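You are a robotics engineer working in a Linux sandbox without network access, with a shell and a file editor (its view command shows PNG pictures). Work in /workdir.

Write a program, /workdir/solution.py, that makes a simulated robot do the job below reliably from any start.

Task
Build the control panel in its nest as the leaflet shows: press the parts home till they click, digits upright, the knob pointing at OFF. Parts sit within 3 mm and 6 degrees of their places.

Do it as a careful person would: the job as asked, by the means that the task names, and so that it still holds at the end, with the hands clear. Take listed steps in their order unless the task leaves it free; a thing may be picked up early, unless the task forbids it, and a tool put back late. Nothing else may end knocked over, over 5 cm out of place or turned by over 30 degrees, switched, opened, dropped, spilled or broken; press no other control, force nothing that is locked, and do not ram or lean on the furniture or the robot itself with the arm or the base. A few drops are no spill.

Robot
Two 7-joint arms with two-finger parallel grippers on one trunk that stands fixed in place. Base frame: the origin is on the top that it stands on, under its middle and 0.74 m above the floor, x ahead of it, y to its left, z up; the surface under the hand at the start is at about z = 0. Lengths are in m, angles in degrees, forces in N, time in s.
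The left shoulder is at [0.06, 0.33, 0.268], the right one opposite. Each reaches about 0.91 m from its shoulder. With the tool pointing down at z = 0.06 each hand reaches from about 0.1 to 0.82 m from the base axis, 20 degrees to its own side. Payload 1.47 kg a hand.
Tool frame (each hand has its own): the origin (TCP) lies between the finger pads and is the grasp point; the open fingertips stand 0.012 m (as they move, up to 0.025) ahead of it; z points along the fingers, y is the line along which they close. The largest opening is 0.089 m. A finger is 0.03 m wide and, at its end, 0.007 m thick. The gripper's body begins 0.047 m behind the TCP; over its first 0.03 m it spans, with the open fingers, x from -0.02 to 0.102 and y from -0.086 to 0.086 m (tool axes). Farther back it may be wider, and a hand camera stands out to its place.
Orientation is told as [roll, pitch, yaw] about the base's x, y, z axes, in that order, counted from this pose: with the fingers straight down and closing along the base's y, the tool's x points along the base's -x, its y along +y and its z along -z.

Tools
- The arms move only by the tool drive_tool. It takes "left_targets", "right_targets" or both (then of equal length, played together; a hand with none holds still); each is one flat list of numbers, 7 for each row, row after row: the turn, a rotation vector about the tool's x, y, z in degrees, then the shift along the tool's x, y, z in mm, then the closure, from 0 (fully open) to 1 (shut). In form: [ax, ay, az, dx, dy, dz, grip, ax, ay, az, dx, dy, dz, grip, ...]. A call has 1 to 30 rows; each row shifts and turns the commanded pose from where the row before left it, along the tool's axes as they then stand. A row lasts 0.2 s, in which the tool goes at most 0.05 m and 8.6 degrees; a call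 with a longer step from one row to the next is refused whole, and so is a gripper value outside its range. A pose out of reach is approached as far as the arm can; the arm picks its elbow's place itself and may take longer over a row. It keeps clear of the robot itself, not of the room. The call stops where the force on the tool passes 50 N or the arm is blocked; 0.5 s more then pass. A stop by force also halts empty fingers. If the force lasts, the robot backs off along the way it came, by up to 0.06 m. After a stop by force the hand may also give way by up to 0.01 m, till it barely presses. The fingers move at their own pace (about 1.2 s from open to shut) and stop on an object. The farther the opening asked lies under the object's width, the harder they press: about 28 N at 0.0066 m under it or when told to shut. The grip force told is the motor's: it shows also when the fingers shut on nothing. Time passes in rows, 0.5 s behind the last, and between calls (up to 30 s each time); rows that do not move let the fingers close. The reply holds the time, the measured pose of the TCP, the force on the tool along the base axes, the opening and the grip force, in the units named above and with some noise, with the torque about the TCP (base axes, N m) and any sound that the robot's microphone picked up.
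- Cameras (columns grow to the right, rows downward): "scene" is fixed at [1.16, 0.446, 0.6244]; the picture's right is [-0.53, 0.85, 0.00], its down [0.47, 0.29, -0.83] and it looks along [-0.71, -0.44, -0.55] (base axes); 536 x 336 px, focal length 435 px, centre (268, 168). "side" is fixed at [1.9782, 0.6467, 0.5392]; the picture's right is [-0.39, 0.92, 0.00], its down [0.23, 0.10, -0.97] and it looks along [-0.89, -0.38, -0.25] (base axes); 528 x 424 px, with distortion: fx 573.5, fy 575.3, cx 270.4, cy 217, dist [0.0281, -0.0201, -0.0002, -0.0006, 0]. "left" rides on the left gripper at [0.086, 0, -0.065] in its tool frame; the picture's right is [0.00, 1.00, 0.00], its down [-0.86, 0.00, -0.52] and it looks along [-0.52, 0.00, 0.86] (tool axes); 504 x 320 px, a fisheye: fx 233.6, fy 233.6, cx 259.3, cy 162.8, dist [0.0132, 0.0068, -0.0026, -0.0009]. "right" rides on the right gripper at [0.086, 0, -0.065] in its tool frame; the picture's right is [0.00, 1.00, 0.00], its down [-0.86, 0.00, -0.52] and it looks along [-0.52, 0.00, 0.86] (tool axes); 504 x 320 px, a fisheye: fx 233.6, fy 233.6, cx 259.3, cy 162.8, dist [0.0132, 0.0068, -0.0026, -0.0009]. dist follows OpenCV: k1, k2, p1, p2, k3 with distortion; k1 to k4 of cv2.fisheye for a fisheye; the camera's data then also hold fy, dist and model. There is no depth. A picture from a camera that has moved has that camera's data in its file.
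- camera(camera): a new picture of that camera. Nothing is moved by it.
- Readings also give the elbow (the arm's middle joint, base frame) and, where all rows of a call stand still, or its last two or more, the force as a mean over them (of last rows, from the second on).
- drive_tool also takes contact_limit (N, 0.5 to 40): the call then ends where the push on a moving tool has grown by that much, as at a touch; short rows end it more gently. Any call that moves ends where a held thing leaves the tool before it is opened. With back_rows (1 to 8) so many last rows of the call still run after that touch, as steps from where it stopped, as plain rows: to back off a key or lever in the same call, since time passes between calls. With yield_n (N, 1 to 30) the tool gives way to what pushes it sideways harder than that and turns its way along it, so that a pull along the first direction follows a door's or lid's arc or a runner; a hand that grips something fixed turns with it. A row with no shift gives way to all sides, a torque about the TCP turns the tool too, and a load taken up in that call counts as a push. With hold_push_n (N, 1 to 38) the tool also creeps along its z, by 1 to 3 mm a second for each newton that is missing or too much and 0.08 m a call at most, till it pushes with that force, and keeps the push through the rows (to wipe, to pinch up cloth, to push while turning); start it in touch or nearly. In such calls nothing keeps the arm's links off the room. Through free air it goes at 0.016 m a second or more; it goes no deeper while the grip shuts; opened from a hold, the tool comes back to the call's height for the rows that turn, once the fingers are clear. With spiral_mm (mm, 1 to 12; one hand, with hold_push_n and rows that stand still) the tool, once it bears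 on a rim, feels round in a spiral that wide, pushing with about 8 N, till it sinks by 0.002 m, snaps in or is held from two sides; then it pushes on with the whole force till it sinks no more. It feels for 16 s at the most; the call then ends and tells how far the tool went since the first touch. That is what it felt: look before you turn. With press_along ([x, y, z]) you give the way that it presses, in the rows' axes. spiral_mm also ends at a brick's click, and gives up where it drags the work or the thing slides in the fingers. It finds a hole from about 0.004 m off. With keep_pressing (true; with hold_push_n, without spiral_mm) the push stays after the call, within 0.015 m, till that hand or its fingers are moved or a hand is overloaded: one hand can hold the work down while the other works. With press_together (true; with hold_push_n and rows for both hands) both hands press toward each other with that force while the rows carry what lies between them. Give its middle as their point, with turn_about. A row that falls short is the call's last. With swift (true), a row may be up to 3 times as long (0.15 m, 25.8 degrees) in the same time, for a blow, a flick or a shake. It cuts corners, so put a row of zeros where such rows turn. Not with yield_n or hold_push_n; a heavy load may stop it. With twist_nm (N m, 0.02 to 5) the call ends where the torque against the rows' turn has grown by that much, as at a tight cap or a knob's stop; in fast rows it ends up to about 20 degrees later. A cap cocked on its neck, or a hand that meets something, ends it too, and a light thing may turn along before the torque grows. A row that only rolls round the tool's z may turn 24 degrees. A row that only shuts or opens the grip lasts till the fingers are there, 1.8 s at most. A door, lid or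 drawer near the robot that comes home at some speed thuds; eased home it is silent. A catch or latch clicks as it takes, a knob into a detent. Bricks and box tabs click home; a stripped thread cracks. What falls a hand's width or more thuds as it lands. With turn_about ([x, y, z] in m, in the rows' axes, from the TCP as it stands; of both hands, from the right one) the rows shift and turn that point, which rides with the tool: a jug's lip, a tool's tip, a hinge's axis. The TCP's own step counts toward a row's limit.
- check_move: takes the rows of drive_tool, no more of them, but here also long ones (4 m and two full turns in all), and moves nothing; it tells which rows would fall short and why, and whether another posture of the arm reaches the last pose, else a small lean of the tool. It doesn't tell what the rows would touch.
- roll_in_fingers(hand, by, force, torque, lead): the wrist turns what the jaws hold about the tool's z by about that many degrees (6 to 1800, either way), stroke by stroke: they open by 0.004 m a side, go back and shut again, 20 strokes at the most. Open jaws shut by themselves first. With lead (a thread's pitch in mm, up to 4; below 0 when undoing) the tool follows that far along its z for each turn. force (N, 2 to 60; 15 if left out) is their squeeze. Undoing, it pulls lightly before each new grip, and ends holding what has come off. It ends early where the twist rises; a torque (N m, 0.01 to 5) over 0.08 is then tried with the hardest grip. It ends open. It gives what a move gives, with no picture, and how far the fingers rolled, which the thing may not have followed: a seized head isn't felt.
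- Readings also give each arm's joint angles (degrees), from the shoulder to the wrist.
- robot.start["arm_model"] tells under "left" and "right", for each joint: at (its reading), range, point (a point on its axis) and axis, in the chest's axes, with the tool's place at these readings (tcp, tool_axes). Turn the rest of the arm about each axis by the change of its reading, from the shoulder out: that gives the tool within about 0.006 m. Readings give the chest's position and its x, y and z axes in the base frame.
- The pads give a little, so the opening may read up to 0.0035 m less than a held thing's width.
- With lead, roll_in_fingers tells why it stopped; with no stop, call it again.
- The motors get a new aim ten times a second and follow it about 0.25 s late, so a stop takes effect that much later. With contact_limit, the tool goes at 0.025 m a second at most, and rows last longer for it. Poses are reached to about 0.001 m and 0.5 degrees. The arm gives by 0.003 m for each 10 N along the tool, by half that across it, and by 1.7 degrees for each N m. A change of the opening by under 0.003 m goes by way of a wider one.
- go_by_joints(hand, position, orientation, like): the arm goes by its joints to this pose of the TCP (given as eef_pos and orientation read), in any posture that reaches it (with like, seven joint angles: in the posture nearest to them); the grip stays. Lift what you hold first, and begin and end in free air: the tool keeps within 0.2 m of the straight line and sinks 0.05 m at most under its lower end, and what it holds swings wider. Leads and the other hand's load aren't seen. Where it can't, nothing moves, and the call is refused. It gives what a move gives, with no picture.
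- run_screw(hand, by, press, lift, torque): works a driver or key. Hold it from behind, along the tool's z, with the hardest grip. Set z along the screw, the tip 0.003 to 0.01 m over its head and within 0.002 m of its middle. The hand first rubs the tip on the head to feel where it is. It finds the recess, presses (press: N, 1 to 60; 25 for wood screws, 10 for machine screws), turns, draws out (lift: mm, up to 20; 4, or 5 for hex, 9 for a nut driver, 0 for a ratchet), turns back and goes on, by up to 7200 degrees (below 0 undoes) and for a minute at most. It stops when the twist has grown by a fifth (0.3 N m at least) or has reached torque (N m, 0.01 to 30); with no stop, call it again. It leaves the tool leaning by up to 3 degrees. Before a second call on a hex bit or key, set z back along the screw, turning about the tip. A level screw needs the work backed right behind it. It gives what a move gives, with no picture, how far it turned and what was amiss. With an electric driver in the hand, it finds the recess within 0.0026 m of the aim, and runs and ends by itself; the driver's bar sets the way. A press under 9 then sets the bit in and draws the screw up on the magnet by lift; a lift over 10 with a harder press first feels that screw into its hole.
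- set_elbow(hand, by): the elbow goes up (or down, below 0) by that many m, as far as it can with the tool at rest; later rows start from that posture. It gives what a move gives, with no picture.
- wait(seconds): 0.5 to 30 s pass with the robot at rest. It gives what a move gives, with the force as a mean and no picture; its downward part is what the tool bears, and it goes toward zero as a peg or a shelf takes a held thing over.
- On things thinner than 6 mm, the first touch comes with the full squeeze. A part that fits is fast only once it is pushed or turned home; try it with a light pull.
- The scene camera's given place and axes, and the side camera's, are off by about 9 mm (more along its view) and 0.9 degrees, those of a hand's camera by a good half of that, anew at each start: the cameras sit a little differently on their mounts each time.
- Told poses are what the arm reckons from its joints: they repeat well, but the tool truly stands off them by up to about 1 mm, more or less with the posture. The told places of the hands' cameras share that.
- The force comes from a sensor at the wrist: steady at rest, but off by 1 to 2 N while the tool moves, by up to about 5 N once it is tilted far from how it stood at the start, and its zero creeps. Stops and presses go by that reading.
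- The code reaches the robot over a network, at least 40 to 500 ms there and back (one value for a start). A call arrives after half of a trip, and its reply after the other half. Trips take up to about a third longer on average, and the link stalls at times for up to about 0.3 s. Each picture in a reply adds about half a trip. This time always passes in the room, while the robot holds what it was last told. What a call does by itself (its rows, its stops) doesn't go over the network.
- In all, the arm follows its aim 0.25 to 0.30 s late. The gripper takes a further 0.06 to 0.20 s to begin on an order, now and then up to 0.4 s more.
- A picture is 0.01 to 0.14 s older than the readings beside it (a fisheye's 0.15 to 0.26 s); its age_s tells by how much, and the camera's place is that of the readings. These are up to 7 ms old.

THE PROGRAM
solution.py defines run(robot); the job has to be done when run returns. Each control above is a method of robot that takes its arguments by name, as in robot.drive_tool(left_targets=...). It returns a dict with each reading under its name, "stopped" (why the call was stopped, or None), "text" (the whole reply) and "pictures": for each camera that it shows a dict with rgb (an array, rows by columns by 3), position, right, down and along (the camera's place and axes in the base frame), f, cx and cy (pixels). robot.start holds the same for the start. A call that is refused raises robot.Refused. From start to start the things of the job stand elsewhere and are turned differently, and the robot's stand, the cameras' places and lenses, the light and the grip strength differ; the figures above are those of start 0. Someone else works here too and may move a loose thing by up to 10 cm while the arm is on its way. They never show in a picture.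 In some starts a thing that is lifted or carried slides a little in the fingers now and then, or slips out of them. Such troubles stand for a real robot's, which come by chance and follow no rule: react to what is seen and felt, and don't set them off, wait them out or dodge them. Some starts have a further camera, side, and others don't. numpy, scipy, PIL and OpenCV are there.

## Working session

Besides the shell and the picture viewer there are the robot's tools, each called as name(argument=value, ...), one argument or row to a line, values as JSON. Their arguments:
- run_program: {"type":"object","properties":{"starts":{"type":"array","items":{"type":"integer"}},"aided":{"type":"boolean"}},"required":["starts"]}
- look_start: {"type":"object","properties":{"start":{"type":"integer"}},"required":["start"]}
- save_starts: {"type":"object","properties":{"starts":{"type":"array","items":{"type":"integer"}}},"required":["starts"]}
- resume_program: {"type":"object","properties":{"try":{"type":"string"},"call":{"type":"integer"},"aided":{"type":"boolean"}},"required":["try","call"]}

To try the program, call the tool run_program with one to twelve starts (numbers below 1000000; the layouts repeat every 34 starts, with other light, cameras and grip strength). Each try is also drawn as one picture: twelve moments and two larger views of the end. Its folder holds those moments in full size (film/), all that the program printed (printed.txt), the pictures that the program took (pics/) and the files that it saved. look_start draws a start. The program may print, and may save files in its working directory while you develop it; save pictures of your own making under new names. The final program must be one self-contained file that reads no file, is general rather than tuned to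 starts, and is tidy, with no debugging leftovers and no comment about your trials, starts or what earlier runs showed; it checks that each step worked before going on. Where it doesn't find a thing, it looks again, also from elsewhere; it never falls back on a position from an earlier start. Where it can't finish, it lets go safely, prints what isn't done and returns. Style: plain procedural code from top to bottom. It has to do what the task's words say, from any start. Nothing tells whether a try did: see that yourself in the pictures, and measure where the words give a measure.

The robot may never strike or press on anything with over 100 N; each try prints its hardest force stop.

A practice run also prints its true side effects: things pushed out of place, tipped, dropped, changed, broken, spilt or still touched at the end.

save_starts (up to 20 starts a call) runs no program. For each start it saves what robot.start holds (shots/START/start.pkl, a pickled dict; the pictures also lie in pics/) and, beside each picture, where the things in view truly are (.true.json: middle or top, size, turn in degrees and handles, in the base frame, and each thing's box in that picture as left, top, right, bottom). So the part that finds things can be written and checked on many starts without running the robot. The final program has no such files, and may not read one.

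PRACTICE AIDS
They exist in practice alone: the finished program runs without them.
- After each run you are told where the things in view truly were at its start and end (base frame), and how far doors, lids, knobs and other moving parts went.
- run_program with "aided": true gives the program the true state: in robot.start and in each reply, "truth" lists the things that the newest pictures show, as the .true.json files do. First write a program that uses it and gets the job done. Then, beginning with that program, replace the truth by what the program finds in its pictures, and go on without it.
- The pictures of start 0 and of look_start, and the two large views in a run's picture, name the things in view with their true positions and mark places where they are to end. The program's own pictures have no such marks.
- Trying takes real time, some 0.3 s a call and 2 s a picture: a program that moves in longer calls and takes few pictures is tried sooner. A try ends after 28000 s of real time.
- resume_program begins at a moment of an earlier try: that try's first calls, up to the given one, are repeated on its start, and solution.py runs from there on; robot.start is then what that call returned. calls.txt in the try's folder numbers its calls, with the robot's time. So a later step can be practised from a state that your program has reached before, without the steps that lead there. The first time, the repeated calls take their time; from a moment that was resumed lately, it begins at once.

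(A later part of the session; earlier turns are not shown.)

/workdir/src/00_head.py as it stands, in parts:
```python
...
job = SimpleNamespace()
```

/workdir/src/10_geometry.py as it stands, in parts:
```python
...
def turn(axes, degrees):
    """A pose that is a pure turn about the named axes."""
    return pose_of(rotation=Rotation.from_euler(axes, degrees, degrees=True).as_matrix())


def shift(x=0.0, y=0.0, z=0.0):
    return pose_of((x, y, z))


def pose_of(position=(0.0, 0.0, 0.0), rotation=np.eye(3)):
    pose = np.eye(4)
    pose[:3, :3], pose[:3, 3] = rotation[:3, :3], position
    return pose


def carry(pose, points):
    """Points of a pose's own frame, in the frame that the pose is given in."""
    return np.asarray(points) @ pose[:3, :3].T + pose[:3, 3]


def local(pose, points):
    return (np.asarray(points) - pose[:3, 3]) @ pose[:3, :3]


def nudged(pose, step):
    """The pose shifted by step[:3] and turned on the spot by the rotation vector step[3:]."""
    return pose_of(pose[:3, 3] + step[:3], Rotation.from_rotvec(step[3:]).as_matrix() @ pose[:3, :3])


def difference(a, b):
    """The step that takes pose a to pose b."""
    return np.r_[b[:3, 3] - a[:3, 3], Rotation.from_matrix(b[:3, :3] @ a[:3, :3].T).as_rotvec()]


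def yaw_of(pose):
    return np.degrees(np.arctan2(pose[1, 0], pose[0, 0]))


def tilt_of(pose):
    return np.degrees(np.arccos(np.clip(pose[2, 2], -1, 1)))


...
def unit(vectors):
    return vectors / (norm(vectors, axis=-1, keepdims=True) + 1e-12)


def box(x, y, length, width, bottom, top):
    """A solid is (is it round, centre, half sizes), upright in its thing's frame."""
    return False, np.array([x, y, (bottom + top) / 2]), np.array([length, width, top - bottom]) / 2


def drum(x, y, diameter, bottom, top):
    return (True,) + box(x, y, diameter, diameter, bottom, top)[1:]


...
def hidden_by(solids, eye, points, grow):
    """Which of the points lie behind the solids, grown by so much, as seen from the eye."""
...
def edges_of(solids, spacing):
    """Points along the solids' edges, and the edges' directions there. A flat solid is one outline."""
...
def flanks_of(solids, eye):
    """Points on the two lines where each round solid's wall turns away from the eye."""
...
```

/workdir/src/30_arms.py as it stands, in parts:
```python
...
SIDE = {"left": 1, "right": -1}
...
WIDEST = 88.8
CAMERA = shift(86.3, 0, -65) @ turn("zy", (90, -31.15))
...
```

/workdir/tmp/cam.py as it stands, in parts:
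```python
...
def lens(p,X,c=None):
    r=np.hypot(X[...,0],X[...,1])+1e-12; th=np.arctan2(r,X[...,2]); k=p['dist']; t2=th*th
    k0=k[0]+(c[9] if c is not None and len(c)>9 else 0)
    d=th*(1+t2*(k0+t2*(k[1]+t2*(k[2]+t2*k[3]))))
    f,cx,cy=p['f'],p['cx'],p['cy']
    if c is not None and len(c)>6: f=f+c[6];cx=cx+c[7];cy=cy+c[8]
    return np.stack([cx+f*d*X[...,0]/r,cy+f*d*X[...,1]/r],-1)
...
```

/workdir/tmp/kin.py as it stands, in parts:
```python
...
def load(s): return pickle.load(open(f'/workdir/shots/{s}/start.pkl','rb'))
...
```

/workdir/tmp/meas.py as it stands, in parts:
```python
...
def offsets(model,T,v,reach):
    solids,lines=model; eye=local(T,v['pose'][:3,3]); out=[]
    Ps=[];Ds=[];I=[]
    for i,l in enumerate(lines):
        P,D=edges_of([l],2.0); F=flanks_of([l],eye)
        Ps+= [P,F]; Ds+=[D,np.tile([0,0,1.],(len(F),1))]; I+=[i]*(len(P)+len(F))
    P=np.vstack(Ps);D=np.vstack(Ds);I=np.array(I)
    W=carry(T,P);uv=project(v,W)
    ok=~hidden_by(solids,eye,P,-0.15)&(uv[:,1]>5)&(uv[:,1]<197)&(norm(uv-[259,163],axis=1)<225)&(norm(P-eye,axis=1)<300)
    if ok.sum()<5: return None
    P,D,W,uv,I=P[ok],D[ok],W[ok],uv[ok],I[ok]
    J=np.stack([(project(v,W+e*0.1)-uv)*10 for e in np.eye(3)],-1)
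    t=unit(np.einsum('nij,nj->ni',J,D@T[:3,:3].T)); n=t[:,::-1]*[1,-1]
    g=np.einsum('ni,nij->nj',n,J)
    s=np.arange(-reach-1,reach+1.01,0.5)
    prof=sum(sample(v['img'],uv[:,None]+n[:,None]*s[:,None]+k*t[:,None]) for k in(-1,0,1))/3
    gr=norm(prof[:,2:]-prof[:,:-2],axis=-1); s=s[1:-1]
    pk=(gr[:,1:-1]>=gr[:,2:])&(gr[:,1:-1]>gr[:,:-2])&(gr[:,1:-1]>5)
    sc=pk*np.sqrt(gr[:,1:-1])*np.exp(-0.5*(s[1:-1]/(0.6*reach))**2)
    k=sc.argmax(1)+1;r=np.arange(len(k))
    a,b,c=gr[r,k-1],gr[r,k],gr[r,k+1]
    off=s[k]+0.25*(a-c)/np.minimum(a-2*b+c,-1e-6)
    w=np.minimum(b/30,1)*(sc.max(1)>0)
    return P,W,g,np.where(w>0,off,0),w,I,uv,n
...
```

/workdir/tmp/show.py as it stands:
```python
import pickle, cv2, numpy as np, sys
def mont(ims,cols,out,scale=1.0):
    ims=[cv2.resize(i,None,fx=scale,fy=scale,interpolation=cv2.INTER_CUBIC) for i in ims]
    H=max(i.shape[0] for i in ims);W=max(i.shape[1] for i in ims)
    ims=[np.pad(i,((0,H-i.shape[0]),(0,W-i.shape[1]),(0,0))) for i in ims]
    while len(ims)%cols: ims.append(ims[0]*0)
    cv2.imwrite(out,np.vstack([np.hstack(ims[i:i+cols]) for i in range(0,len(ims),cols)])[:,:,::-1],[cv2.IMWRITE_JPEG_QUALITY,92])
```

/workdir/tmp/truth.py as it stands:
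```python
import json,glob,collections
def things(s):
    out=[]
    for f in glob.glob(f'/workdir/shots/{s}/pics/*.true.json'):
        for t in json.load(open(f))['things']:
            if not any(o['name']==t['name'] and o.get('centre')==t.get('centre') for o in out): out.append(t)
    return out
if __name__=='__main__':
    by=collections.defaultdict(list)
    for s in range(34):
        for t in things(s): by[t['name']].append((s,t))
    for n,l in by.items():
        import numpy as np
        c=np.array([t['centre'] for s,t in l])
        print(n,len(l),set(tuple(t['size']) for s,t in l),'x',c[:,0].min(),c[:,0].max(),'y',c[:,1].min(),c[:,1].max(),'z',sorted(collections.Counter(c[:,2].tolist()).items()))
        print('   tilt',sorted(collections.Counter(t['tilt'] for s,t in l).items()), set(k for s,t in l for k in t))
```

View /workdir/tmp/o0.jpg

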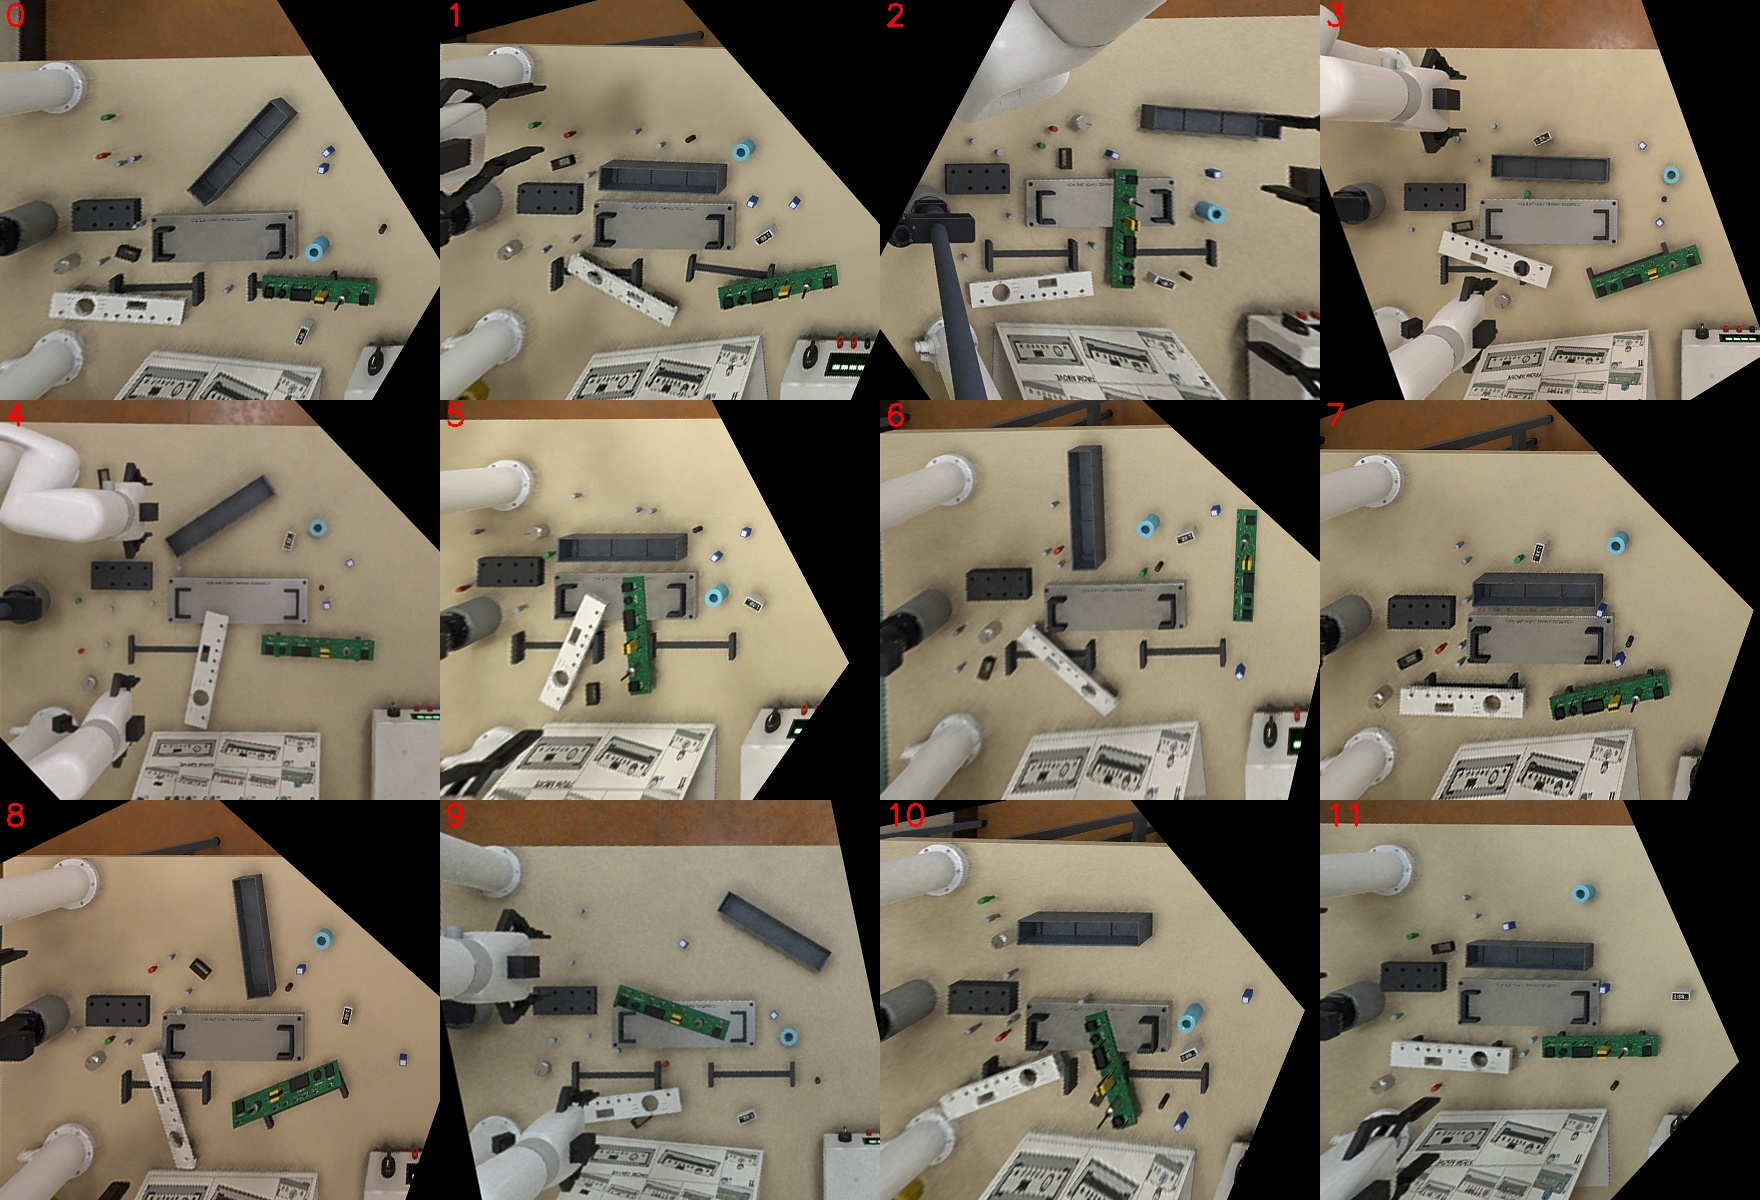

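```bash
cd /workdir && python -c "
import sys; sys.path.insert(0,'tmp')
from show import *
P=pickle.load(open('runs/007_start10/pics.pkl','rb'))
print(len(P), P[0].keys())
mont([p['rgb'] for p in P],4,'tmp/a.jpg',0.9)
"; python -c "
import pickle
s=pickle.load(open('/workdir/shots/7/start.pkl','rb'))
print(s.keys())
import sys; sys.path.insert(0,'/workdir/tmp')
from truth import *
for t in things(7): print(t)
"
```

```text
18 dict_keys(['position', 'right', 'down', 'along', 'f', 'cx', 'cy', 'fy', 'dist', 'model', 'age_s', 'rgb', 'tag', 'cam', 'S'])
dict_keys(['stopped', 'text', 'time', 'left_eef_pos', 'left_orientation', 'left_wrist_force', 'left_wrist_torque', 'left_width', 'left_gripper_force', 'left_joint angles', 'left_elbow', 'right_eef_pos', 'right_orientation', 'right_wrist_force', 'right_wrist_torque', 'right_width', 'right_gripper_force', 'right_joint angles', 'right_elbow', 'chest position', 'chest axes', 'pictures', 'arm_model'])
{'name': 'panel housing', 'centre': [0.469, 0.077, 0.015], 'size': [0.29, 0.058, 0.03], 'yaw': 180.0, 'tilt': 0, 'foot_top_z': [0.0, 0.03], 'box': [192, 221, 312, 313]}
{'name': 'circuit board', 'centre': [0.64, -0.174, 0.033], 'size': [0.283, 0.051, 0.041], 'yaw': -168.0, 'tilt': 0, 'foot_top_z': [0.012, 0.053], 'box': [74, 169, 177, 276]}
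{'name': 'light ring', 'centre': [0.656, 0.189, 0.013], 'size': [0.042, 0.042, 0.026], 'yaw': -44.0, 'tilt': 0, 'foot_top_z': [0.0, 0.026], 'box': [205, 346, 227, 367]}
{'name': 'relay', 'centre': [0.661, -0.092, 0.009], 'size': [0.016, 0.018, 0.017], 'yaw': -156.0, 'tilt': 0, 'foot_top_z': [0.0, 0.017], 'box': [134, 250, 147, 260]}
{'name': 'relay', 'centre': [0.615, 0.024, 0.009], 'size': [0.016, 0.018, 0.017], 'yaw': -18.0, 'tilt': 0, 'foot_top_z': [0.0, 0.017], 'box': [181, 278, 192, 289]}
{'name': 'display module', 'centre': [0.468, 0.168, 0.01], 'size': [0.044, 0.02, 0.02], 'yaw': -105.0, 'tilt': 0, 'foot_top_z': [0.0, 0.02], 'box': [270, 282, 287, 305]}
{'name': 'buzzer', 'centre': [0.685, -0.049, 0.009], 'size': [0.014, 0.014, 0.017], 'yaw': 38.0, 'tilt': 0, 'foot_top_z': [0.0, 0.017], 'box': [138, 273, 147, 280]}
{'name': 'fascia', 'centre': [0.295, -0.183, 0.016], 'size': [0.29, 0.058, 0.012], 'yaw': 179.0, 'tilt': 0, 'foot_top_z': [0.01, 0.022], 'box': [187, 88, 300, 175]}
{'name': 'red power button', 'centre': [0.231, -0.068, 0.009], 'size': [0.014, 0.014, 0.018], 'yaw': -97.0, 'tilt': 0, 'foot_top_z': [0.0, 0.018], 'box': [293, 148, 298, 156]}
{'name': 'grey option button', 'centre': [0.268, 0.178, 0.009], 'size': [0.014, 0.014, 0.018], 'yaw': 113.0, 'tilt': 0, 'foot_top_z': [0.0, 0.018]}
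{'name': 'grey option button', 'centre': [0.293, 0.05, 0.009], 'size': [0.014, 0.014, 0.018], 'yaw': 56.0, 'tilt': 0, 'foot_top_z': [0.0, 0.018]}
{'name': 'grey option button', 'centre': [0.281, -0.06, 0.009], 'size': [0.014, 0.014, 0.018], 'yaw': 153.0, 'tilt': 0, 'foot_top_z': [0.0, 0.018]}
{'name': 'grey option button', 'centre': [0.278, -0.1, 0.009], 'size': [0.014, 0.014, 0.018], 'yaw': 66.0, 'tilt': 0, 'foot_top_z': [0.0, 0.018], 'box': [269, 150, 275, 157]}
{'name': 'grey option button', 'centre': [0.288, 0.142, 0.009], 'size': [0.014, 0.014, 0.018], 'yaw': -69.0, 'tilt': 0, 'foot_top_z': [0.0, 0.018]}
{'name': 'green start button', 'centre': [0.416, 0.147, 0.009], 'size': [0.015, 0.015, 0.018], 'yaw': -96.0, 'tilt': 0, 'foot_top_z': [0.0, 0.018], 'box': [288, 268, 295, 275]}
{'name': 'display window', 'centre': [0.153, -0.098, 0.006], 'size': [0.05, 0.026, 0.011], 'yaw': 26.0, 'tilt': 0, 'foot_top_z': [0.0, 0.011], 'box': [303, 114, 322, 134]}
```

View /workdir/tmp/a.jpg

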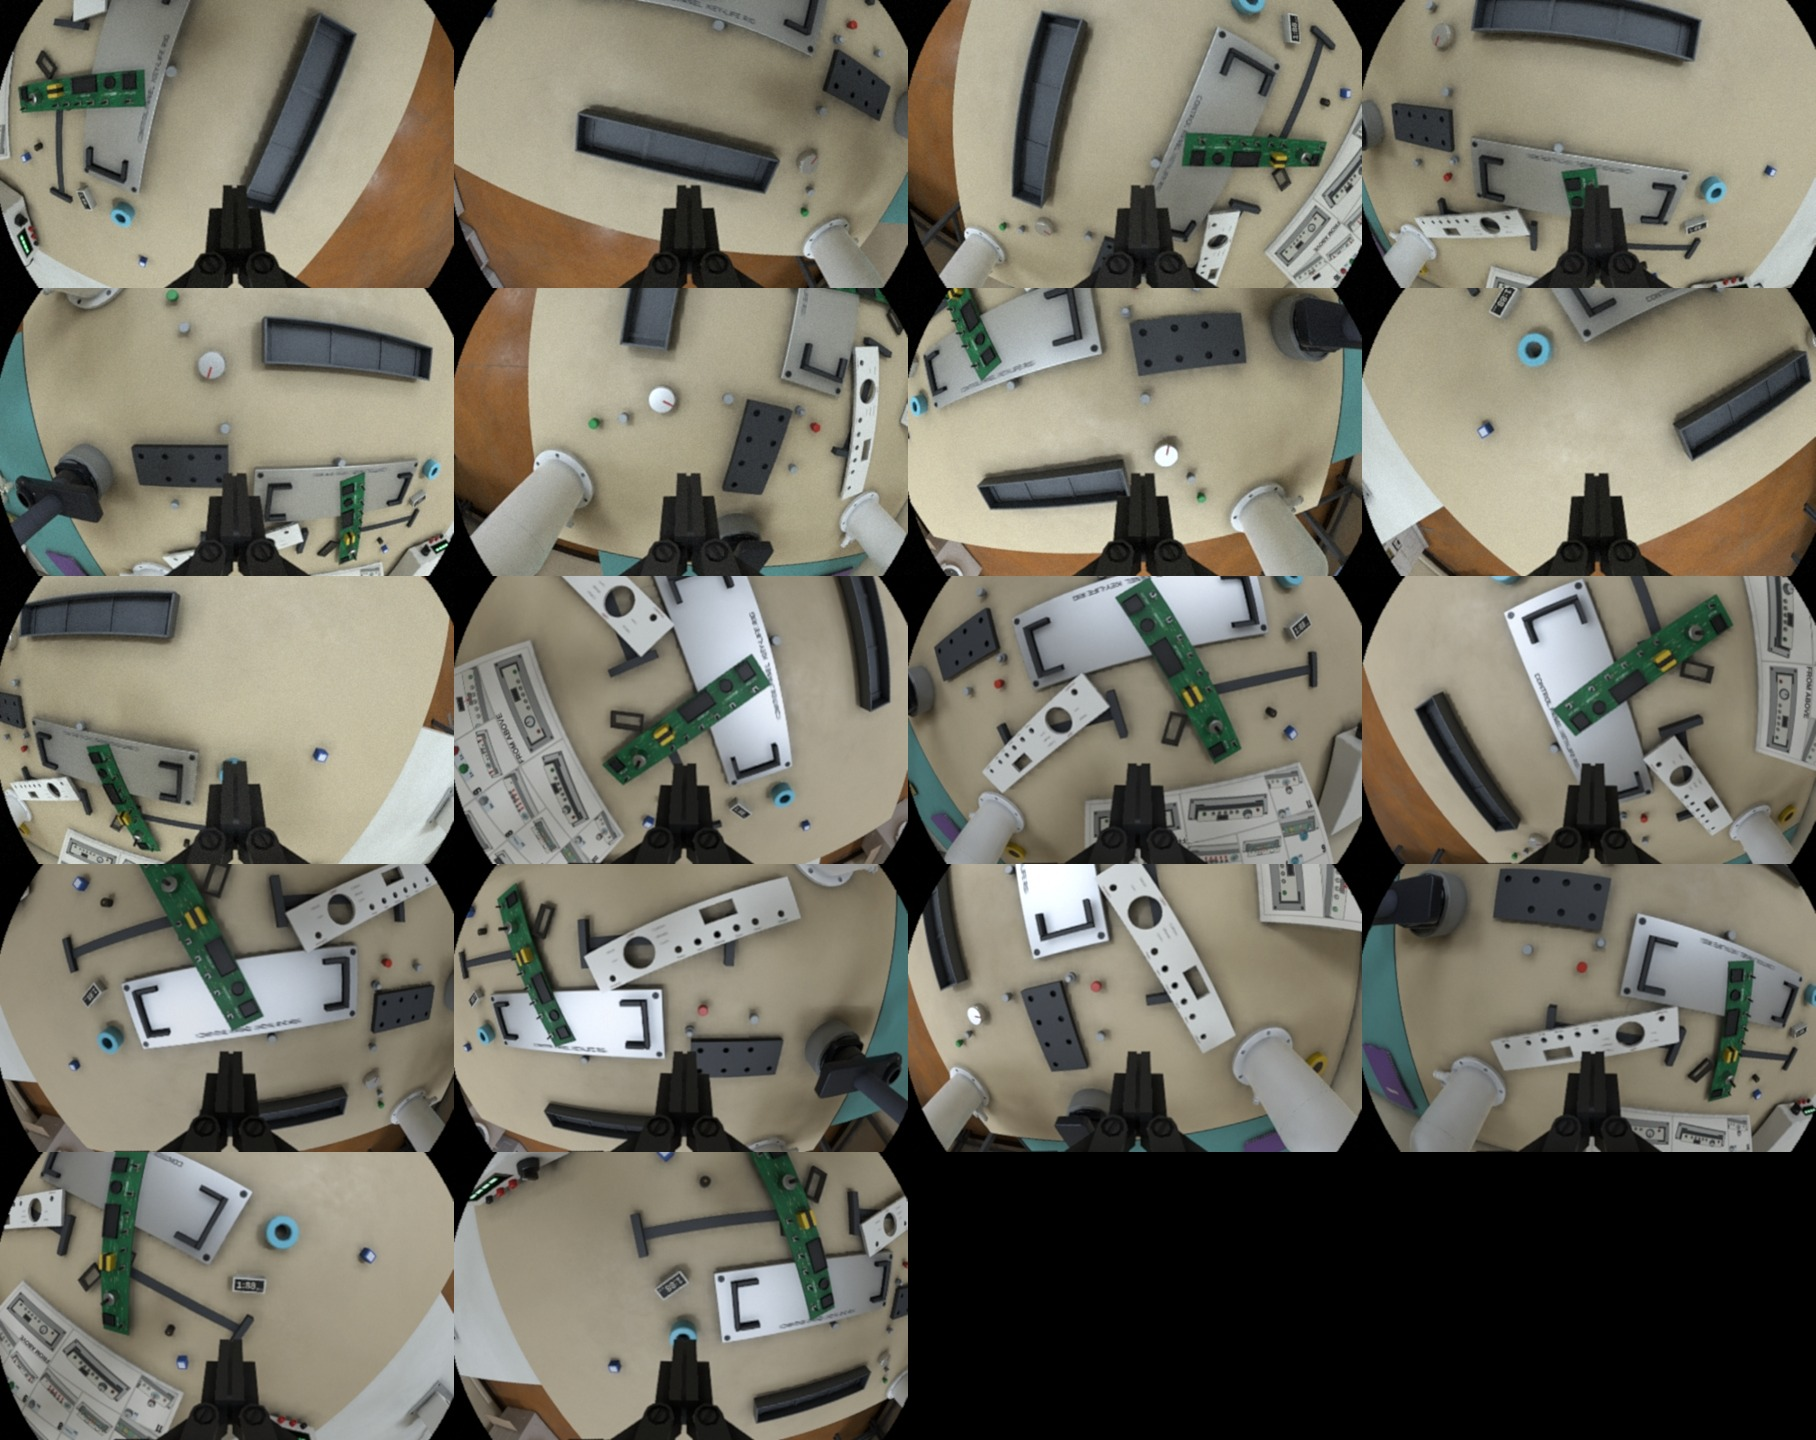

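```bash
cd /workdir && python -c "
import sys; sys.path.insert(0,'tmp')
from show import *
for r in ('004_start14','005_start20','006_start0'):
    P=pickle.load(open(f'runs/{r}/pics.pkl','rb'))
    print(r,[(i,p['tag'],p['cam'][0]) for i,p in enumerate(P)])
p=P[0]; print(p['position'],p['right'],p['along'],p['cx'],p['cy'],p['dist'],p['S']['left_eef_pos'],p['S']['left_orientation'],p['S']['left_joint angles'])
print(p['S']['text'])
"
```

```text
004_start14 [(0, 'cal', 'r'), (1, 'cal', 'r'), (2, 'cal', 'r'), (3, 'cal', 'r'), (4, 'cal', 'r'), (5, 'cal', 'r'), (6, 'cal', 'r'), (7, 'cal', 'r'), (8, 'fing', 'r'), (9, 'fing', 'r'), (10, 'fing', 'r'), (11, 'fing', 'r'), (12, 'fing', 'r'), (13, 'board', 'r'), (14, 'board', 'r'), (15, 'board', 'r'), (16, 'board', 'r'), (17, 'board', 'r'), (18, 'board', 'r'), (19, 'board', 'r'), (20, 'board', 'r'), (21, 'board', 'r'), (22, 'board', 'r'), (23, 'board', 'r'), (24, 'nest', 'r'), (25, 'nest', 'r'), (26, 'nest', 'r'), (27, 'cal', 'l'), (28, 'cal', 'l'), (29, 'cal', 'l'), (30, 'cal', 'l'), (31, 'cal', 'l'), (32, 'cal', 'l'), (33, 'cal', 'l'), (34, 'cal', 'l'), (35, 'fing', 'l'), (36, 'fing', 'l'), (37, 'fing', 'l'), (38, 'fing', 'l'), (39, 'fing', 'l'), (40, 'display module', 'l'), (41, 'display module', 'l'), (42, 'buzzer', 'l'), (43, 'buzzer', 'l'), (44, 'red power button', 'l'), (45, 'red power button', 'l'), (46, 'hous', 'l'), (47, 'hous', 'l'), (48, 'hous', 'l'), (49, 'hous', 'l'), (50, 'hous', 'l'), (51, 'win', 'l'), (52, 'win', 'l')]
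005_start20 [(0, 'cal', 'l'), (1, 'cal', 'l'), (2, 'cal', 'l'), (3, 'cal', 'l'), (4, 'cal', 'l'), (5, 'cal', 'l'), (6, 'cal', 'l'), (7, 'cal', 'l'), (8, 'display module', 'l'), (9, 'display module', 'l'), (10, 'display module', 'l'), (11, 'display module', 'l'), (12, 'relay', 'l'), (13, 'relay', 'l'), (14, 'relay', 'l'), (15, 'relay', 'l'), (16, 'light ring', 'l'), (17, 'light ring', 'l'), (18, 'light ring', 'l'), (19, 'light ring', 'l'), (20, 'red power button', 'l'), (21, 'red power button', 'l'), (22, 'red power button', 'l'), (23, 'red power button', 'l'), (24, 'grey option button', 'l'), (25, 'grey option button', 'l'), (26, 'grey option button', 'l'), (27, 'grey option button', 'l'), (28, 'x', 'l'), (29, 'win', 'l'), (30, 'win', 'l'), (31, 'pole', 'l'), (32, 'pole', 'l'), (33, 'pole', 'l'), (34, 'knob', 'l'), (35, 'knob', 'l'), (36, 'other', 'l'), (37, 'other', 'l'), (38, 'other', 'l'), (39, 'other', 'l'), (40, 'other', 'l'), (41, 'other', 'l'), (42, 'other', 'l')]
006_start0 [(0, 'cal', 'l'), (1, 'cal', 'l'), (2, 'cal', 'l'), (3, 'cal', 'l'), (4, 'cal', 'l'), (5, 'cal', 'l'), (6, 'pole', 'l'), (7, 'pole', 'l'), (8, 'pole', 'l'), (9, 'knob', 'l'), (10, 'knob', 'l'), (11, 'knob', 'l'), (12, 'win', 'l'), (13, 'win', 'l'), (14, 'win', 'l'), (15, 'win', 'l'), (16, 'upside', 'l'), (17, 'upside', 'l'), (18, 'other', 'l'), (19, 'other', 'l'), (20, 'other', 'l'), (21, 'other', 'l'), (22, 'other', 'l')]
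[ 0.3633 -0.0498  0.2448] [-6.0e-04  1.0e+00  2.1e-03] [ 0.516   0.0021 -0.8566] 259.3 162.8 [ 0.0132  0.0068 -0.0026 -0.0009] [0.4499, -0.0504, 0.1798] [0.1, 0.1, -0.1] [42.9, 16.8, 1.6, 103.7, -0.5, 59.7, -135.4]
taken
```

```bash
cd /workdir && python -c "
import sys; sys.path.insert(0,'tmp')
from show import *
P=pickle.load(open('runs/004_start14/pics.pkl','rb'))
Q=pickle.load(open('runs/005_start20/pics.pkl','rb'))
g=lambda p:(255*(p['rgb']/255)**0.7).astype('u1')
mont([g(P[i]) for i in (14,17,20,47,48)]+[g(Q[37])],3,'tmp/a.jpg',1.25)
"
```

```text
(no output)
```

View /workdir/tmp/a.jpg

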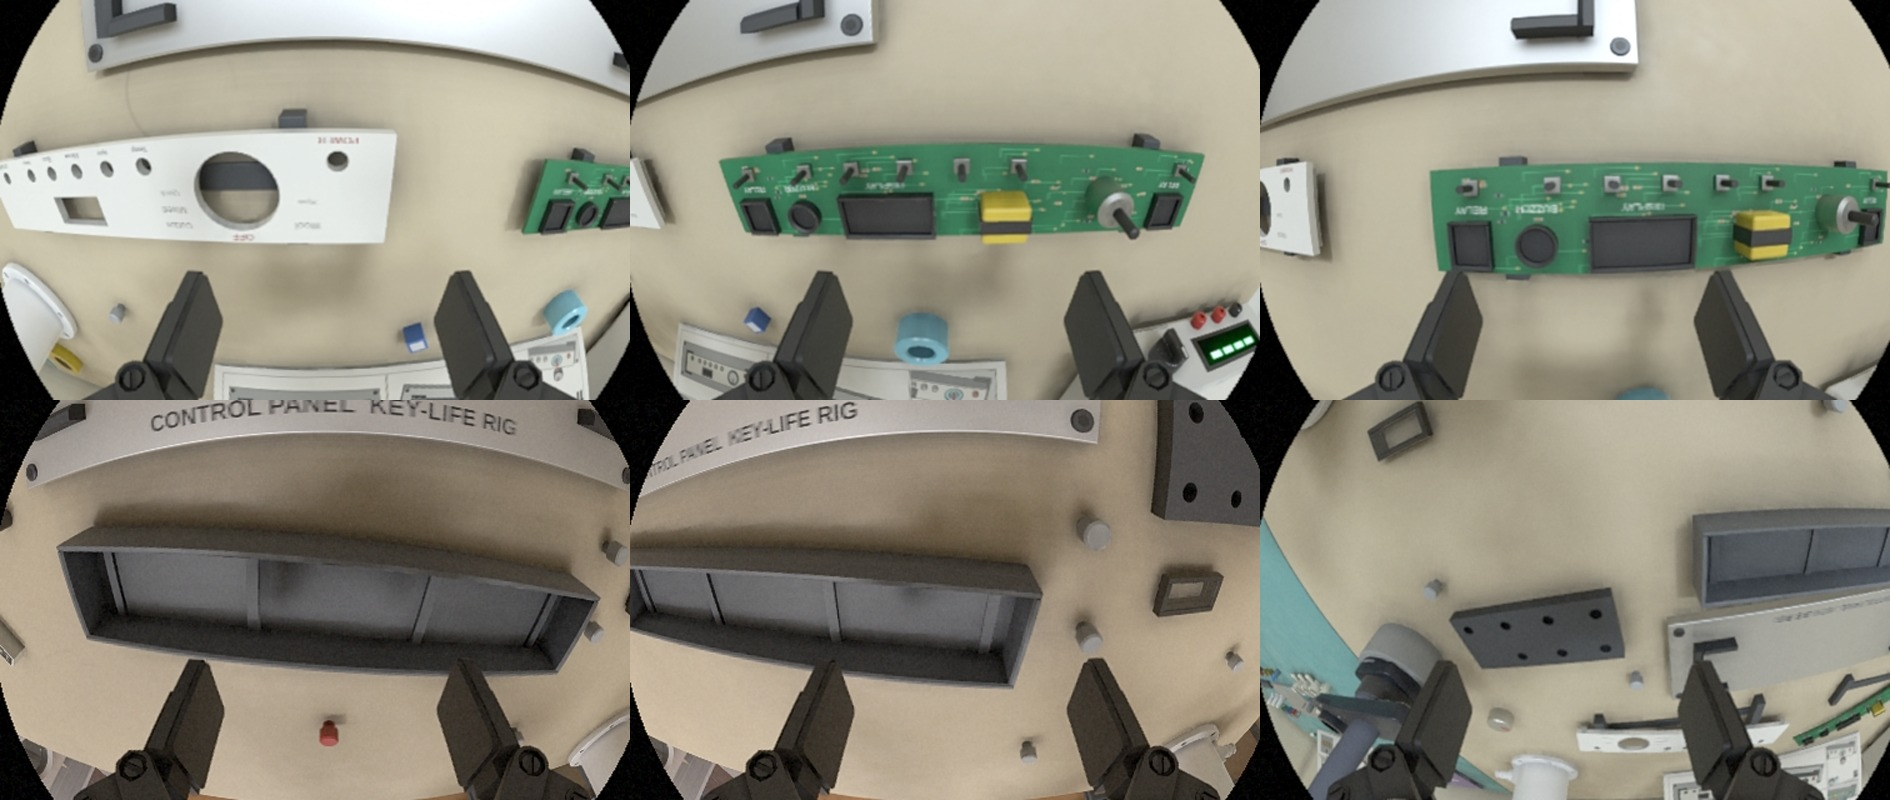

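```bash
cd /workdir && cat > src/20_parts.py <<'EOF'
# ------------------------------------------------------------------ the things on the bench
# A thing's frame has its origin under its middle. Seen from the panel's front, x is to the right.

def kind_of(solids, outlines=(), period=360, **more):
    """Outlines are flat edges on the solids. The period is the turn after which the thing looks the same."""
    corners = np.array([centre + sign * half for _, centre, half in solids for sign in (-1, 1)])
    size = np.ptp(corners, axis=0)
    return SimpleNamespace(solids=solids, size=size, middle=corners.min(0) + size / 2, period=period, **more,
                           edges=edges_of([*solids, *outlines], 3.0 if size[0] > 100 else 1.5))


def button(diameter):
    return kind_of([drum(0, 0, diameter, 7, 18), drum(0, 0, 8.6, 0, 7)], period=0)


def rack(width, height):
    return kind_of([box(x, 0, 12, width, 0, height) for x in (-97, 97)] + [box(0, 0, 182, 16, 0, 3)], period=180)


BUTTON_XS = (-24, 2, 28, 54, 80, 118, -120)
KINDS = {
    "nest": kind_of([box(0, -5, 349, 113, 0, 12)] + [box(x, 0, 8.4, 59.2, 12, 21.2) for x in (-149.8, 149.8)]
                    + [box(x, y, 38.2, 7.9, 12, 21.2) for x in (-134.9, 134.9) for y in (-33.55, 33.55)],
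                    [drum(x, y, 10, 12.4, 12.4) for x in (-166, 166) for y in (43, -53)]),
    "housing": kind_of([box(0, 0, 290, 58, 0, 30)], [box(0, 0, 284, 52, 30, 30)], 180),
    "board": kind_of([box(0, 0, 283, 51, 0, 3), box(-17.5, 8, 22, 20, 3, 20.5), drum(-72, 0, 20, 3, 21),
                      drum(-72, 0, 6, 21, 41), box(-118, 11, 20.8, 23, 3, 8.5), box(120, 11, 20.8, 23, 3, 8.5),
                      drum(88, 11, 19, 3, 8.5), box(40, 11, 49, 25, 3, 8.5)]),
    "fascia": kind_of([box(0, 0, 290, 58, 6, 12)],
                      [drum(-72, 0, 42.6, 12, 12), box(40, 11, 44.6, 20.6, 12, 12)]
                      + [drum(x, -16, 9.3, 12, 12) for x in BUTTON_XS]),
    "tray": kind_of([box(0, 0, 150, 70, 0, 12.5)], period=180),
    "high rack": rack(70, 16),
    "low rack": rack(60, 12),
    "buzzer": kind_of([drum(0, 0, 14, 0, 17)], period=0),
    "relay": kind_of([box(0, 0, 16, 18, 0, 17)], [box(0, 0, 11.5, 12.5, 17, 17)], 180),
    "display": kind_of([box(0, 0, 44, 20, 0, 20)], [box(0, 0, 41, 17, 20, 20)]),
    "ring": kind_of([drum(0, 0, 42, 0, 26)], [drum(0, 0, 21, 26, 26)], 0),
    "grey button": button(14),
    "green button": button(15),
    "red button": button(14),
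    "window": kind_of([box(0, 0, 50, 26, 4, 11), box(0, 0, 44, 20, 0, 4)], [box(0, 0, 42.7, 19, 11, 11)], 180),
    "knob": kind_of([drum(0, 0, 35, 0, 20)], [box(0, 10.5, 2.5, 13, 20, 20)]),
}


EOF
cat > src/35_gripper.py <<'EOF'
def finger_tip(opening):
    """How far the fingertips stand ahead of the TCP."""
    return np.sqrt(55 ** 2 - (35.5 - (WIDEST - opening) / 2) ** 2) - 30


def gripper_solids(opening):
    """Fingers, links, body and camera in the tool's frame."""
    tip = finger_tip(opening)
    finger = [(30, 0, 7, 43, 0), (16, 7, 12, 43, 7), (20, 0, 22, 55, 38), (24, 0, 34, 70, 52)]
    return [box(0, side * (opening + inner + outer) / 2, width, outer - inner, tip - back, tip - front)
            for width, inner, outer, back, front in finger for side in (-1, 1)] + [
        box(0, 0, 42, 100, -110, -47), box(0, 0, 76, 100, -150, -72),
        box(-42, 0, 26, 60, -122, -72), box(70, 0, 76, 28, -100, -55)]


EOF
cat > src/40_vision.py <<'EOF'
# ------------------------------------------------------------------ seeing with the hand cameras

def told_pose(picture):
    axes = np.array([picture["right"], picture["down"], picture["along"]]).T
    return pose_of(1000 * np.array(picture["position"]), Rotation.from_matrix(axes).as_matrix())


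def view_of(hand, picture, opening):
    """A picture with its camera's data and its field of edge directions (doubled angles, as complex numbers)."""
    rgb = picture["rgb"].astype(np.float32)
    soft = cv2.GaussianBlur(np.sqrt(rgb + 10), None, 0.8)
    slope = cv2.Sobel(soft, -1, 1, 0) + 1j * cv2.Sobel(soft, -1, 0, 1)
    power = (np.abs(slope) ** 2).sum(-1)
    field = (slope ** 2).sum(-1) / (power + 3 + 4 * np.median(power))
    return SimpleNamespace(hand=hand, lens=picture, told=told_pose(picture), rgb=rgb, field=field, opening=opening)


def eye_of(view):
    return pose_of(job.offset[view.hand]) @ view.told @ job.mount[view.hand]


def fisheye(view, angle):
    return np.polyval([*view.lens["dist"][::-1], 1], angle ** 2)


def project(view, points):
    seen = local(eye_of(view), points)
    angle = np.minimum(np.arctan2(np.hypot(seen[..., 0], seen[..., 1]), seen[..., 2]), 1.4)
    radius = view.lens["f"] * angle * fisheye(view, angle)
    return unit(seen[..., :2]) * radius[..., None] + (view.lens["cx"], view.lens["cy"])


def rays(view, pixels):
    """Directions in the camera's frame."""
    off = (pixels - (view.lens["cx"], view.lens["cy"])) / view.lens["f"]
    radius = norm(off, axis=-1, keepdims=True)
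    angle = radius / fisheye(view, radius / fisheye(view, radius / fisheye(view, radius)))
    return np.concatenate([unit(off) * np.sin(angle), np.cos(angle)], -1)


def in_picture(view, pixels):
    return (np.all((pixels > 5) & (pixels < np.array(view.rgb.shape[1::-1]) - 6), -1)
            & (norm(pixels - (view.lens["cx"], view.lens["cy"]), axis=-1) < view.lens["f"]))


def sample(image, pixels):
    values = cv2.remap(image, pixels.reshape(len(pixels), -1, 2).astype(np.float32), None, cv2.INTER_CUBIC)
    return values.reshape(pixels.shape[:-1] + image.shape[2:])


def in_sight(view, points, others=()):
    """Which points the view shows, hidden neither by the fingers nor by the other things."""
    eye, seen = eye_of(view)[:3, 3], in_picture(view, project(view, points))
    blinds = [(view.told @ inv(CAMERA), gripper_solids(view.opening)[:8], 1.0)]
    for pose, solids, grow in blinds + [(other.pose, KINDS[other.name].solids, -0.1) for other in others]:
        seen[seen] = ~hidden_by(solids, local(pose, eye), local(pose, points[seen]), grow)
    return seen


def edges_seen(view, name, pose, others):
    """A thing's edge points in sight, their pixels, normals there, and pixels per mm of a shift."""
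    kind, eye = KINDS[name], local(pose, eye_of(view)[:3, 3])
    flanks = flanks_of(kind.solids, eye)
    points = np.vstack([kind.edges[0], flanks])
    directions = np.vstack([kind.edges[1], np.tile((0, 0, 1), (len(flanks), 1))])
    seen = ~hidden_by(kind.solids, eye, points, -0.15)
    seen[seen] = in_sight(view, carry(pose, points[seen]), others)
    points, directions = carry(pose, points[seen]), directions[seen] @ pose[:3, :3].T
    pixels = project(view, points)
    rates = 10 * (project(view, points[:, None] + 0.1 * np.eye(3)) - pixels[:, None])
    normals = unit(np.einsum("ni,nij->nj", directions, rates))[:, ::-1] * (1, -1)
    return points, pixels, normals, rates


def edge_errors(view, name, pose, others, reach):
    """Edge points, their pixels per mm across the edge, how far off the picture's edge is, and a weight."""
    points, pixels, normals, rates = edges_seen(view, name, pose, others)
    if not len(points):
        return points, points, np.zeros(0), np.zeros(0)
    steps = np.arange(-reach - 1, reach + 1.1, 0.5)
    across = pixels[:, None] + normals[:, None] * steps[:, None]
    profile = sum(sample(view.rgb, across + k * normals[:, None, ::-1] * (1, -1)) for k in (-1, 0, 1)) / 3
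    slope = norm(profile[:, 2:] - profile[:, :-2], axis=-1)
    before, here, after = slope[:, :-2], slope[:, 1:-1], slope[:, 2:]
    merit = ((here >= after) & (here > before) & (here > 4)) * np.sqrt(here) * np.exp(-1.4 * (steps[2:-2] / reach) ** 2)
    best = np.arange(len(points)), merit.argmax(1)
    error = steps[2:-2][best[1]] + np.clip(
        0.25 * (before - after)[best] / np.minimum((before + after - 2 * here)[best], -1e-6), -0.5, 0.5)
    weight = (merit[best] > 0) * np.minimum(here[best] / 25, 1) / (1 + (error / (0.3 * reach)) ** 2)
    return points, np.einsum("nij,nj->ni", rates, normals), error, weight


FLAT = (20, 20, 0.001, 0.001, 0.001, 30)
FREE = (20, 20, 20, 30, 30, 30)


def fitted(name, pose, views, others=(), slack=FLAT, axes=np.eye(4), reaches=(3, 2, 1.5, 1.5)):
    """The pose that lays a thing's edges on those of the pictures.

    Slack tells how far the given pose may be off, along and round the given axes.
    """
    both = np.kron(np.eye(2), axes[:3, :3])
    stiffness = both @ np.diag(1 / np.r_[slack[:3], np.radians(slack[3:])] ** 2) @ both.T
    if not KINDS[name].period:
        stiffness[3:, 3:] += 1e4 * np.outer(pose[:3, 2], pose[:3, 2])
    given = pose
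    for reach in reaches:
        matrix, pull = stiffness.copy(), stiffness @ difference(pose, given)
        for view in views:
            points, rates, error, weight = edge_errors(view, name, pose, others, reach)
            rows = np.c_[rates, np.cross(points - pose[:3, 3], rates)]
            matrix += rows.T @ (rows * weight[:, None])
            pull += rows.T @ (weight * error)
        pose = nudged(pose, np.linalg.solve(matrix, pull))
    return pose


def calibrate_roughly(hand, views):
    """Finds how the camera sits on its mount from features that two of its views share."""
    sift, found = cv2.SIFT_create(contrastThreshold=0.02, enable_precise_upscale=True), []
    for view in views:
        spots, looks = sift.detectAndCompute(cv2.cvtColor(view.lens["rgb"], cv2.COLOR_RGB2GRAY), None)
        directions = rays(view, cv2.KeyPoint_convert(spots))
        clear = in_sight(view, carry(eye_of(view), 300 * directions))
        found.append((view.told, directions[clear], looks[clear]))
    pairs = []
    for (pose_a, rays_a, looks_a), (pose_b, rays_b, looks_b) in combinations(found, 2):
        pairs += [(pose_a, pose_b, rays_a[best.queryIdx], rays_b[best.trainIdx])
                  for best, second in cv2.BFMatcher().knnMatch(looks_a, looks_b, k=2)
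                  if best.distance < 0.7 * second.distance]
    poses_a, poses_b, rays_a, rays_b = map(np.array, zip(*pairs))

    def misses(step):
        a, b = poses_a @ nudged(np.eye(4), step), poses_b @ nudged(np.eye(4), step)
        along_a, along_b = np.einsum("nij,nj->ni", a[:, :3, :3], rays_a), np.einsum("nij,nj->ni", b[:, :3, :3], rays_b)
        base = unit(b[:, :3, 3] - a[:, :3, 3])
        planes = np.c_[np.cross(base, along_a), np.cross(base, along_b)]
        return views[0].lens["f"] * (planes[:, :3] * along_b).sum(1) / norm(planes, axis=1)

    step = np.zeros(6)
    for scale in (3, 1, 0.3):
        step = least_squares(misses, step, loss="arctan", f_scale=2 * scale, x_scale=[200] * 3 + [1] * 3).x
    job.mount[hand] = nudged(np.eye(4), step)


def calibrate_finely(views, things):
    """Fits the cameras' mounts, the arms' small offsets and the given things to all views at once."""
    for reach in (3, 2, 1.5, 1.5, 1.5):
        stiffness = np.r_[np.tile([1] * 6 + [100] * 3, 2), np.ravel([
            [1, 1, 1e9, 1e12, 1e12, 1] if thing.name == "nest" else [1] * 6 for thing in things])]
        matrix, pull = np.diag(stiffness), np.zeros(len(stiffness))
        first = {"left": 0, "right": 9}
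        for hand, at in first.items():
            pull[at + 6:at + 9] = -100 * job.offset[hand]
        for (index, thing), view in product(enumerate(things), views):
            others = [other for other in things if other is not thing]
            points, rates, error, weight = edge_errors(view, thing.name, thing.pose, others, reach)
            eye, rows, at = eye_of(view), np.zeros((len(points), len(pull))), first[view.hand]
            rows[:, at:at + 9] = -np.c_[rates @ eye[:3, :3], np.cross(points - eye[:3, 3], rates) @ eye[:3, :3], rates]
            rows[:, 18 + 6 * index:24 + 6 * index] = np.c_[rates, np.cross(points - thing.pose[:3, 3], rates)]
            matrix += rows.T @ (rows * weight[:, None])
            pull += rows.T @ (weight * error)
        step = np.linalg.solve(matrix, pull)
        for hand, at in first.items():
            job.mount[hand] = job.mount[hand] @ nudged(np.eye(4), step[at:at + 6])
            job.offset[hand] = job.offset[hand] + step[at + 6:at + 9]
        for thing, change in zip(things, step[18:].reshape(-1, 6)):
            thing.pose = nudged(thing.pose, change)


EOF
cat > tmp/lib.py <<'EOF'
import sys,glob,pickle,time,os
sys.path.insert(0,'/workdir/tmp')
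for f in sorted(glob.glob('/workdir/src/[0-9]*.py')): exec(compile(open(f).read(),f,'exec'))
from show import mont
import truth as TR
np.set_printoptions(suppress=True,linewidth=200,precision=2)
NAMES={'panel housing':'housing','circuit board':'board','light ring':'ring','relay':'relay','display module':'display','buzzer':'buzzer','fascia':'fascia','red power button':'red button','grey option button':'grey button','green start button':'green button','display window':'window'}
def truethings(L):
    out=[]
    for t in L:
        n=NAMES.get(t['name'],'knob' if 'knob' in t['name'] else None)
        if n: out.append(SimpleNamespace(name=n,pose=pose_of(1000*np.array(t['centre']))@turn('z',t['yaw'])@pose_of(-KINDS[n].middle),tilt=t['tilt'],c=1000*np.array(t['centre'])))
    return out
def reset():
    job.mount={h:np.eye(4) for h in SIDE}; job.offset={h:np.zeros(3) for h in SIDE}
def views_of(d):
    V=[]
    for p in pickle.load(open(d+'/pics.pkl','rb')):
        v=view_of(p['cam'],p,1000*p['S'][p['cam']+'_width']); v.tag=p['tag']; V.append(v)
    return V
def draw(things,v,sc=3,crop=None,gamma=0.8):
    im=cv2.resize((255*(v.rgb/255)**gamma).astype('u1'),None,fx=sc,fy=sc,interpolation=cv2.INTER_CUBIC)
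    for t in things:
        for u in edges_seen(v,t.name,t.pose,[o for o in things if o is not t])[1]:
            x,y=np.round((u+0.5)*sc-0.5).astype(int); im[y:y+1+(sc>2),x:x+1+(sc>2)]=(255,0,255)
    if crop: im=im[int(crop[1]*sc):int(crop[3]*sc),int(crop[0]*sc):int(crop[2]*sc)]
    return im
def pp(T): return f"{T[:3,3].round(2)} yaw {yaw_of(T):.2f} tilt {tilt_of(T):.2f}"
def dd(a,b): d=difference(a,b); return np.r_[d[:3],np.degrees(d[3:])].round(2)
EOF
cat > tmp/t.py <<'EOF'
exec(open('tmp/lib.py').read())
reset(); V=views_of('runs/007_start21')
t=time.time()
for h in SIDE: calibrate_roughly(h,[v for v in V if v.hand==h]); print(h,dd(np.eye(4),job.mount[h]))
print(time.time()-t)
T=truethings(TR.things(21))
for t in T: print(t.name,pp(t.pose),t.tilt)
mont([draw(T,v,1) for v in V],4,'tmp/a.jpg',0.9)
EOF
python tmp/t.py
```

```text
left [  6.85   2.58 -17.98  -0.68  -0.13  -0.24]
right [ 8.15 -7.67 27.9  -0.37  0.23 -0.72]
0.9125087261199951
housing [419. 127.   0.] yaw 180.00 tilt 0.00 0
board [ 672.  -102.     8.5] yaw -74.00 tilt 0.00 11
ring [573. 235.   0.] yaw 171.00 tilt 0.00 0
relay [548.  300.    0.5] yaw 17.00 tilt 0.00 0
relay [614.   84.    0.5] yaw 170.00 tilt 0.00 0
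display [ 445. -168.    0.] yaw -120.00 tilt 0.00 0
buzzer [772.  136.    0.5] yaw 13.00 tilt 0.00 0
fascia [ 233. -165.    3.] yaw -51.00 tilt 0.00 3
red button [192.   0.   0.] yaw -115.00 tilt 0.00 0
grey button [458.  69.   0.] yaw -178.00 tilt 0.00 0
grey button [205. 211.   0.] yaw 12.00 tilt 0.00 0
grey button [131. 152.   0.] yaw -138.00 tilt 0.00 0
grey button [369. 206.   0.] yaw -145.00 tilt 0.00 0
grey button [244.  78.   0.] yaw -177.00 tilt 0.00 0
green button [-15.  90.   0.] yaw 112.00 tilt 0.00 0
window [ 90.  -15.    0.5] yaw -89.00 tilt 0.00 0
```

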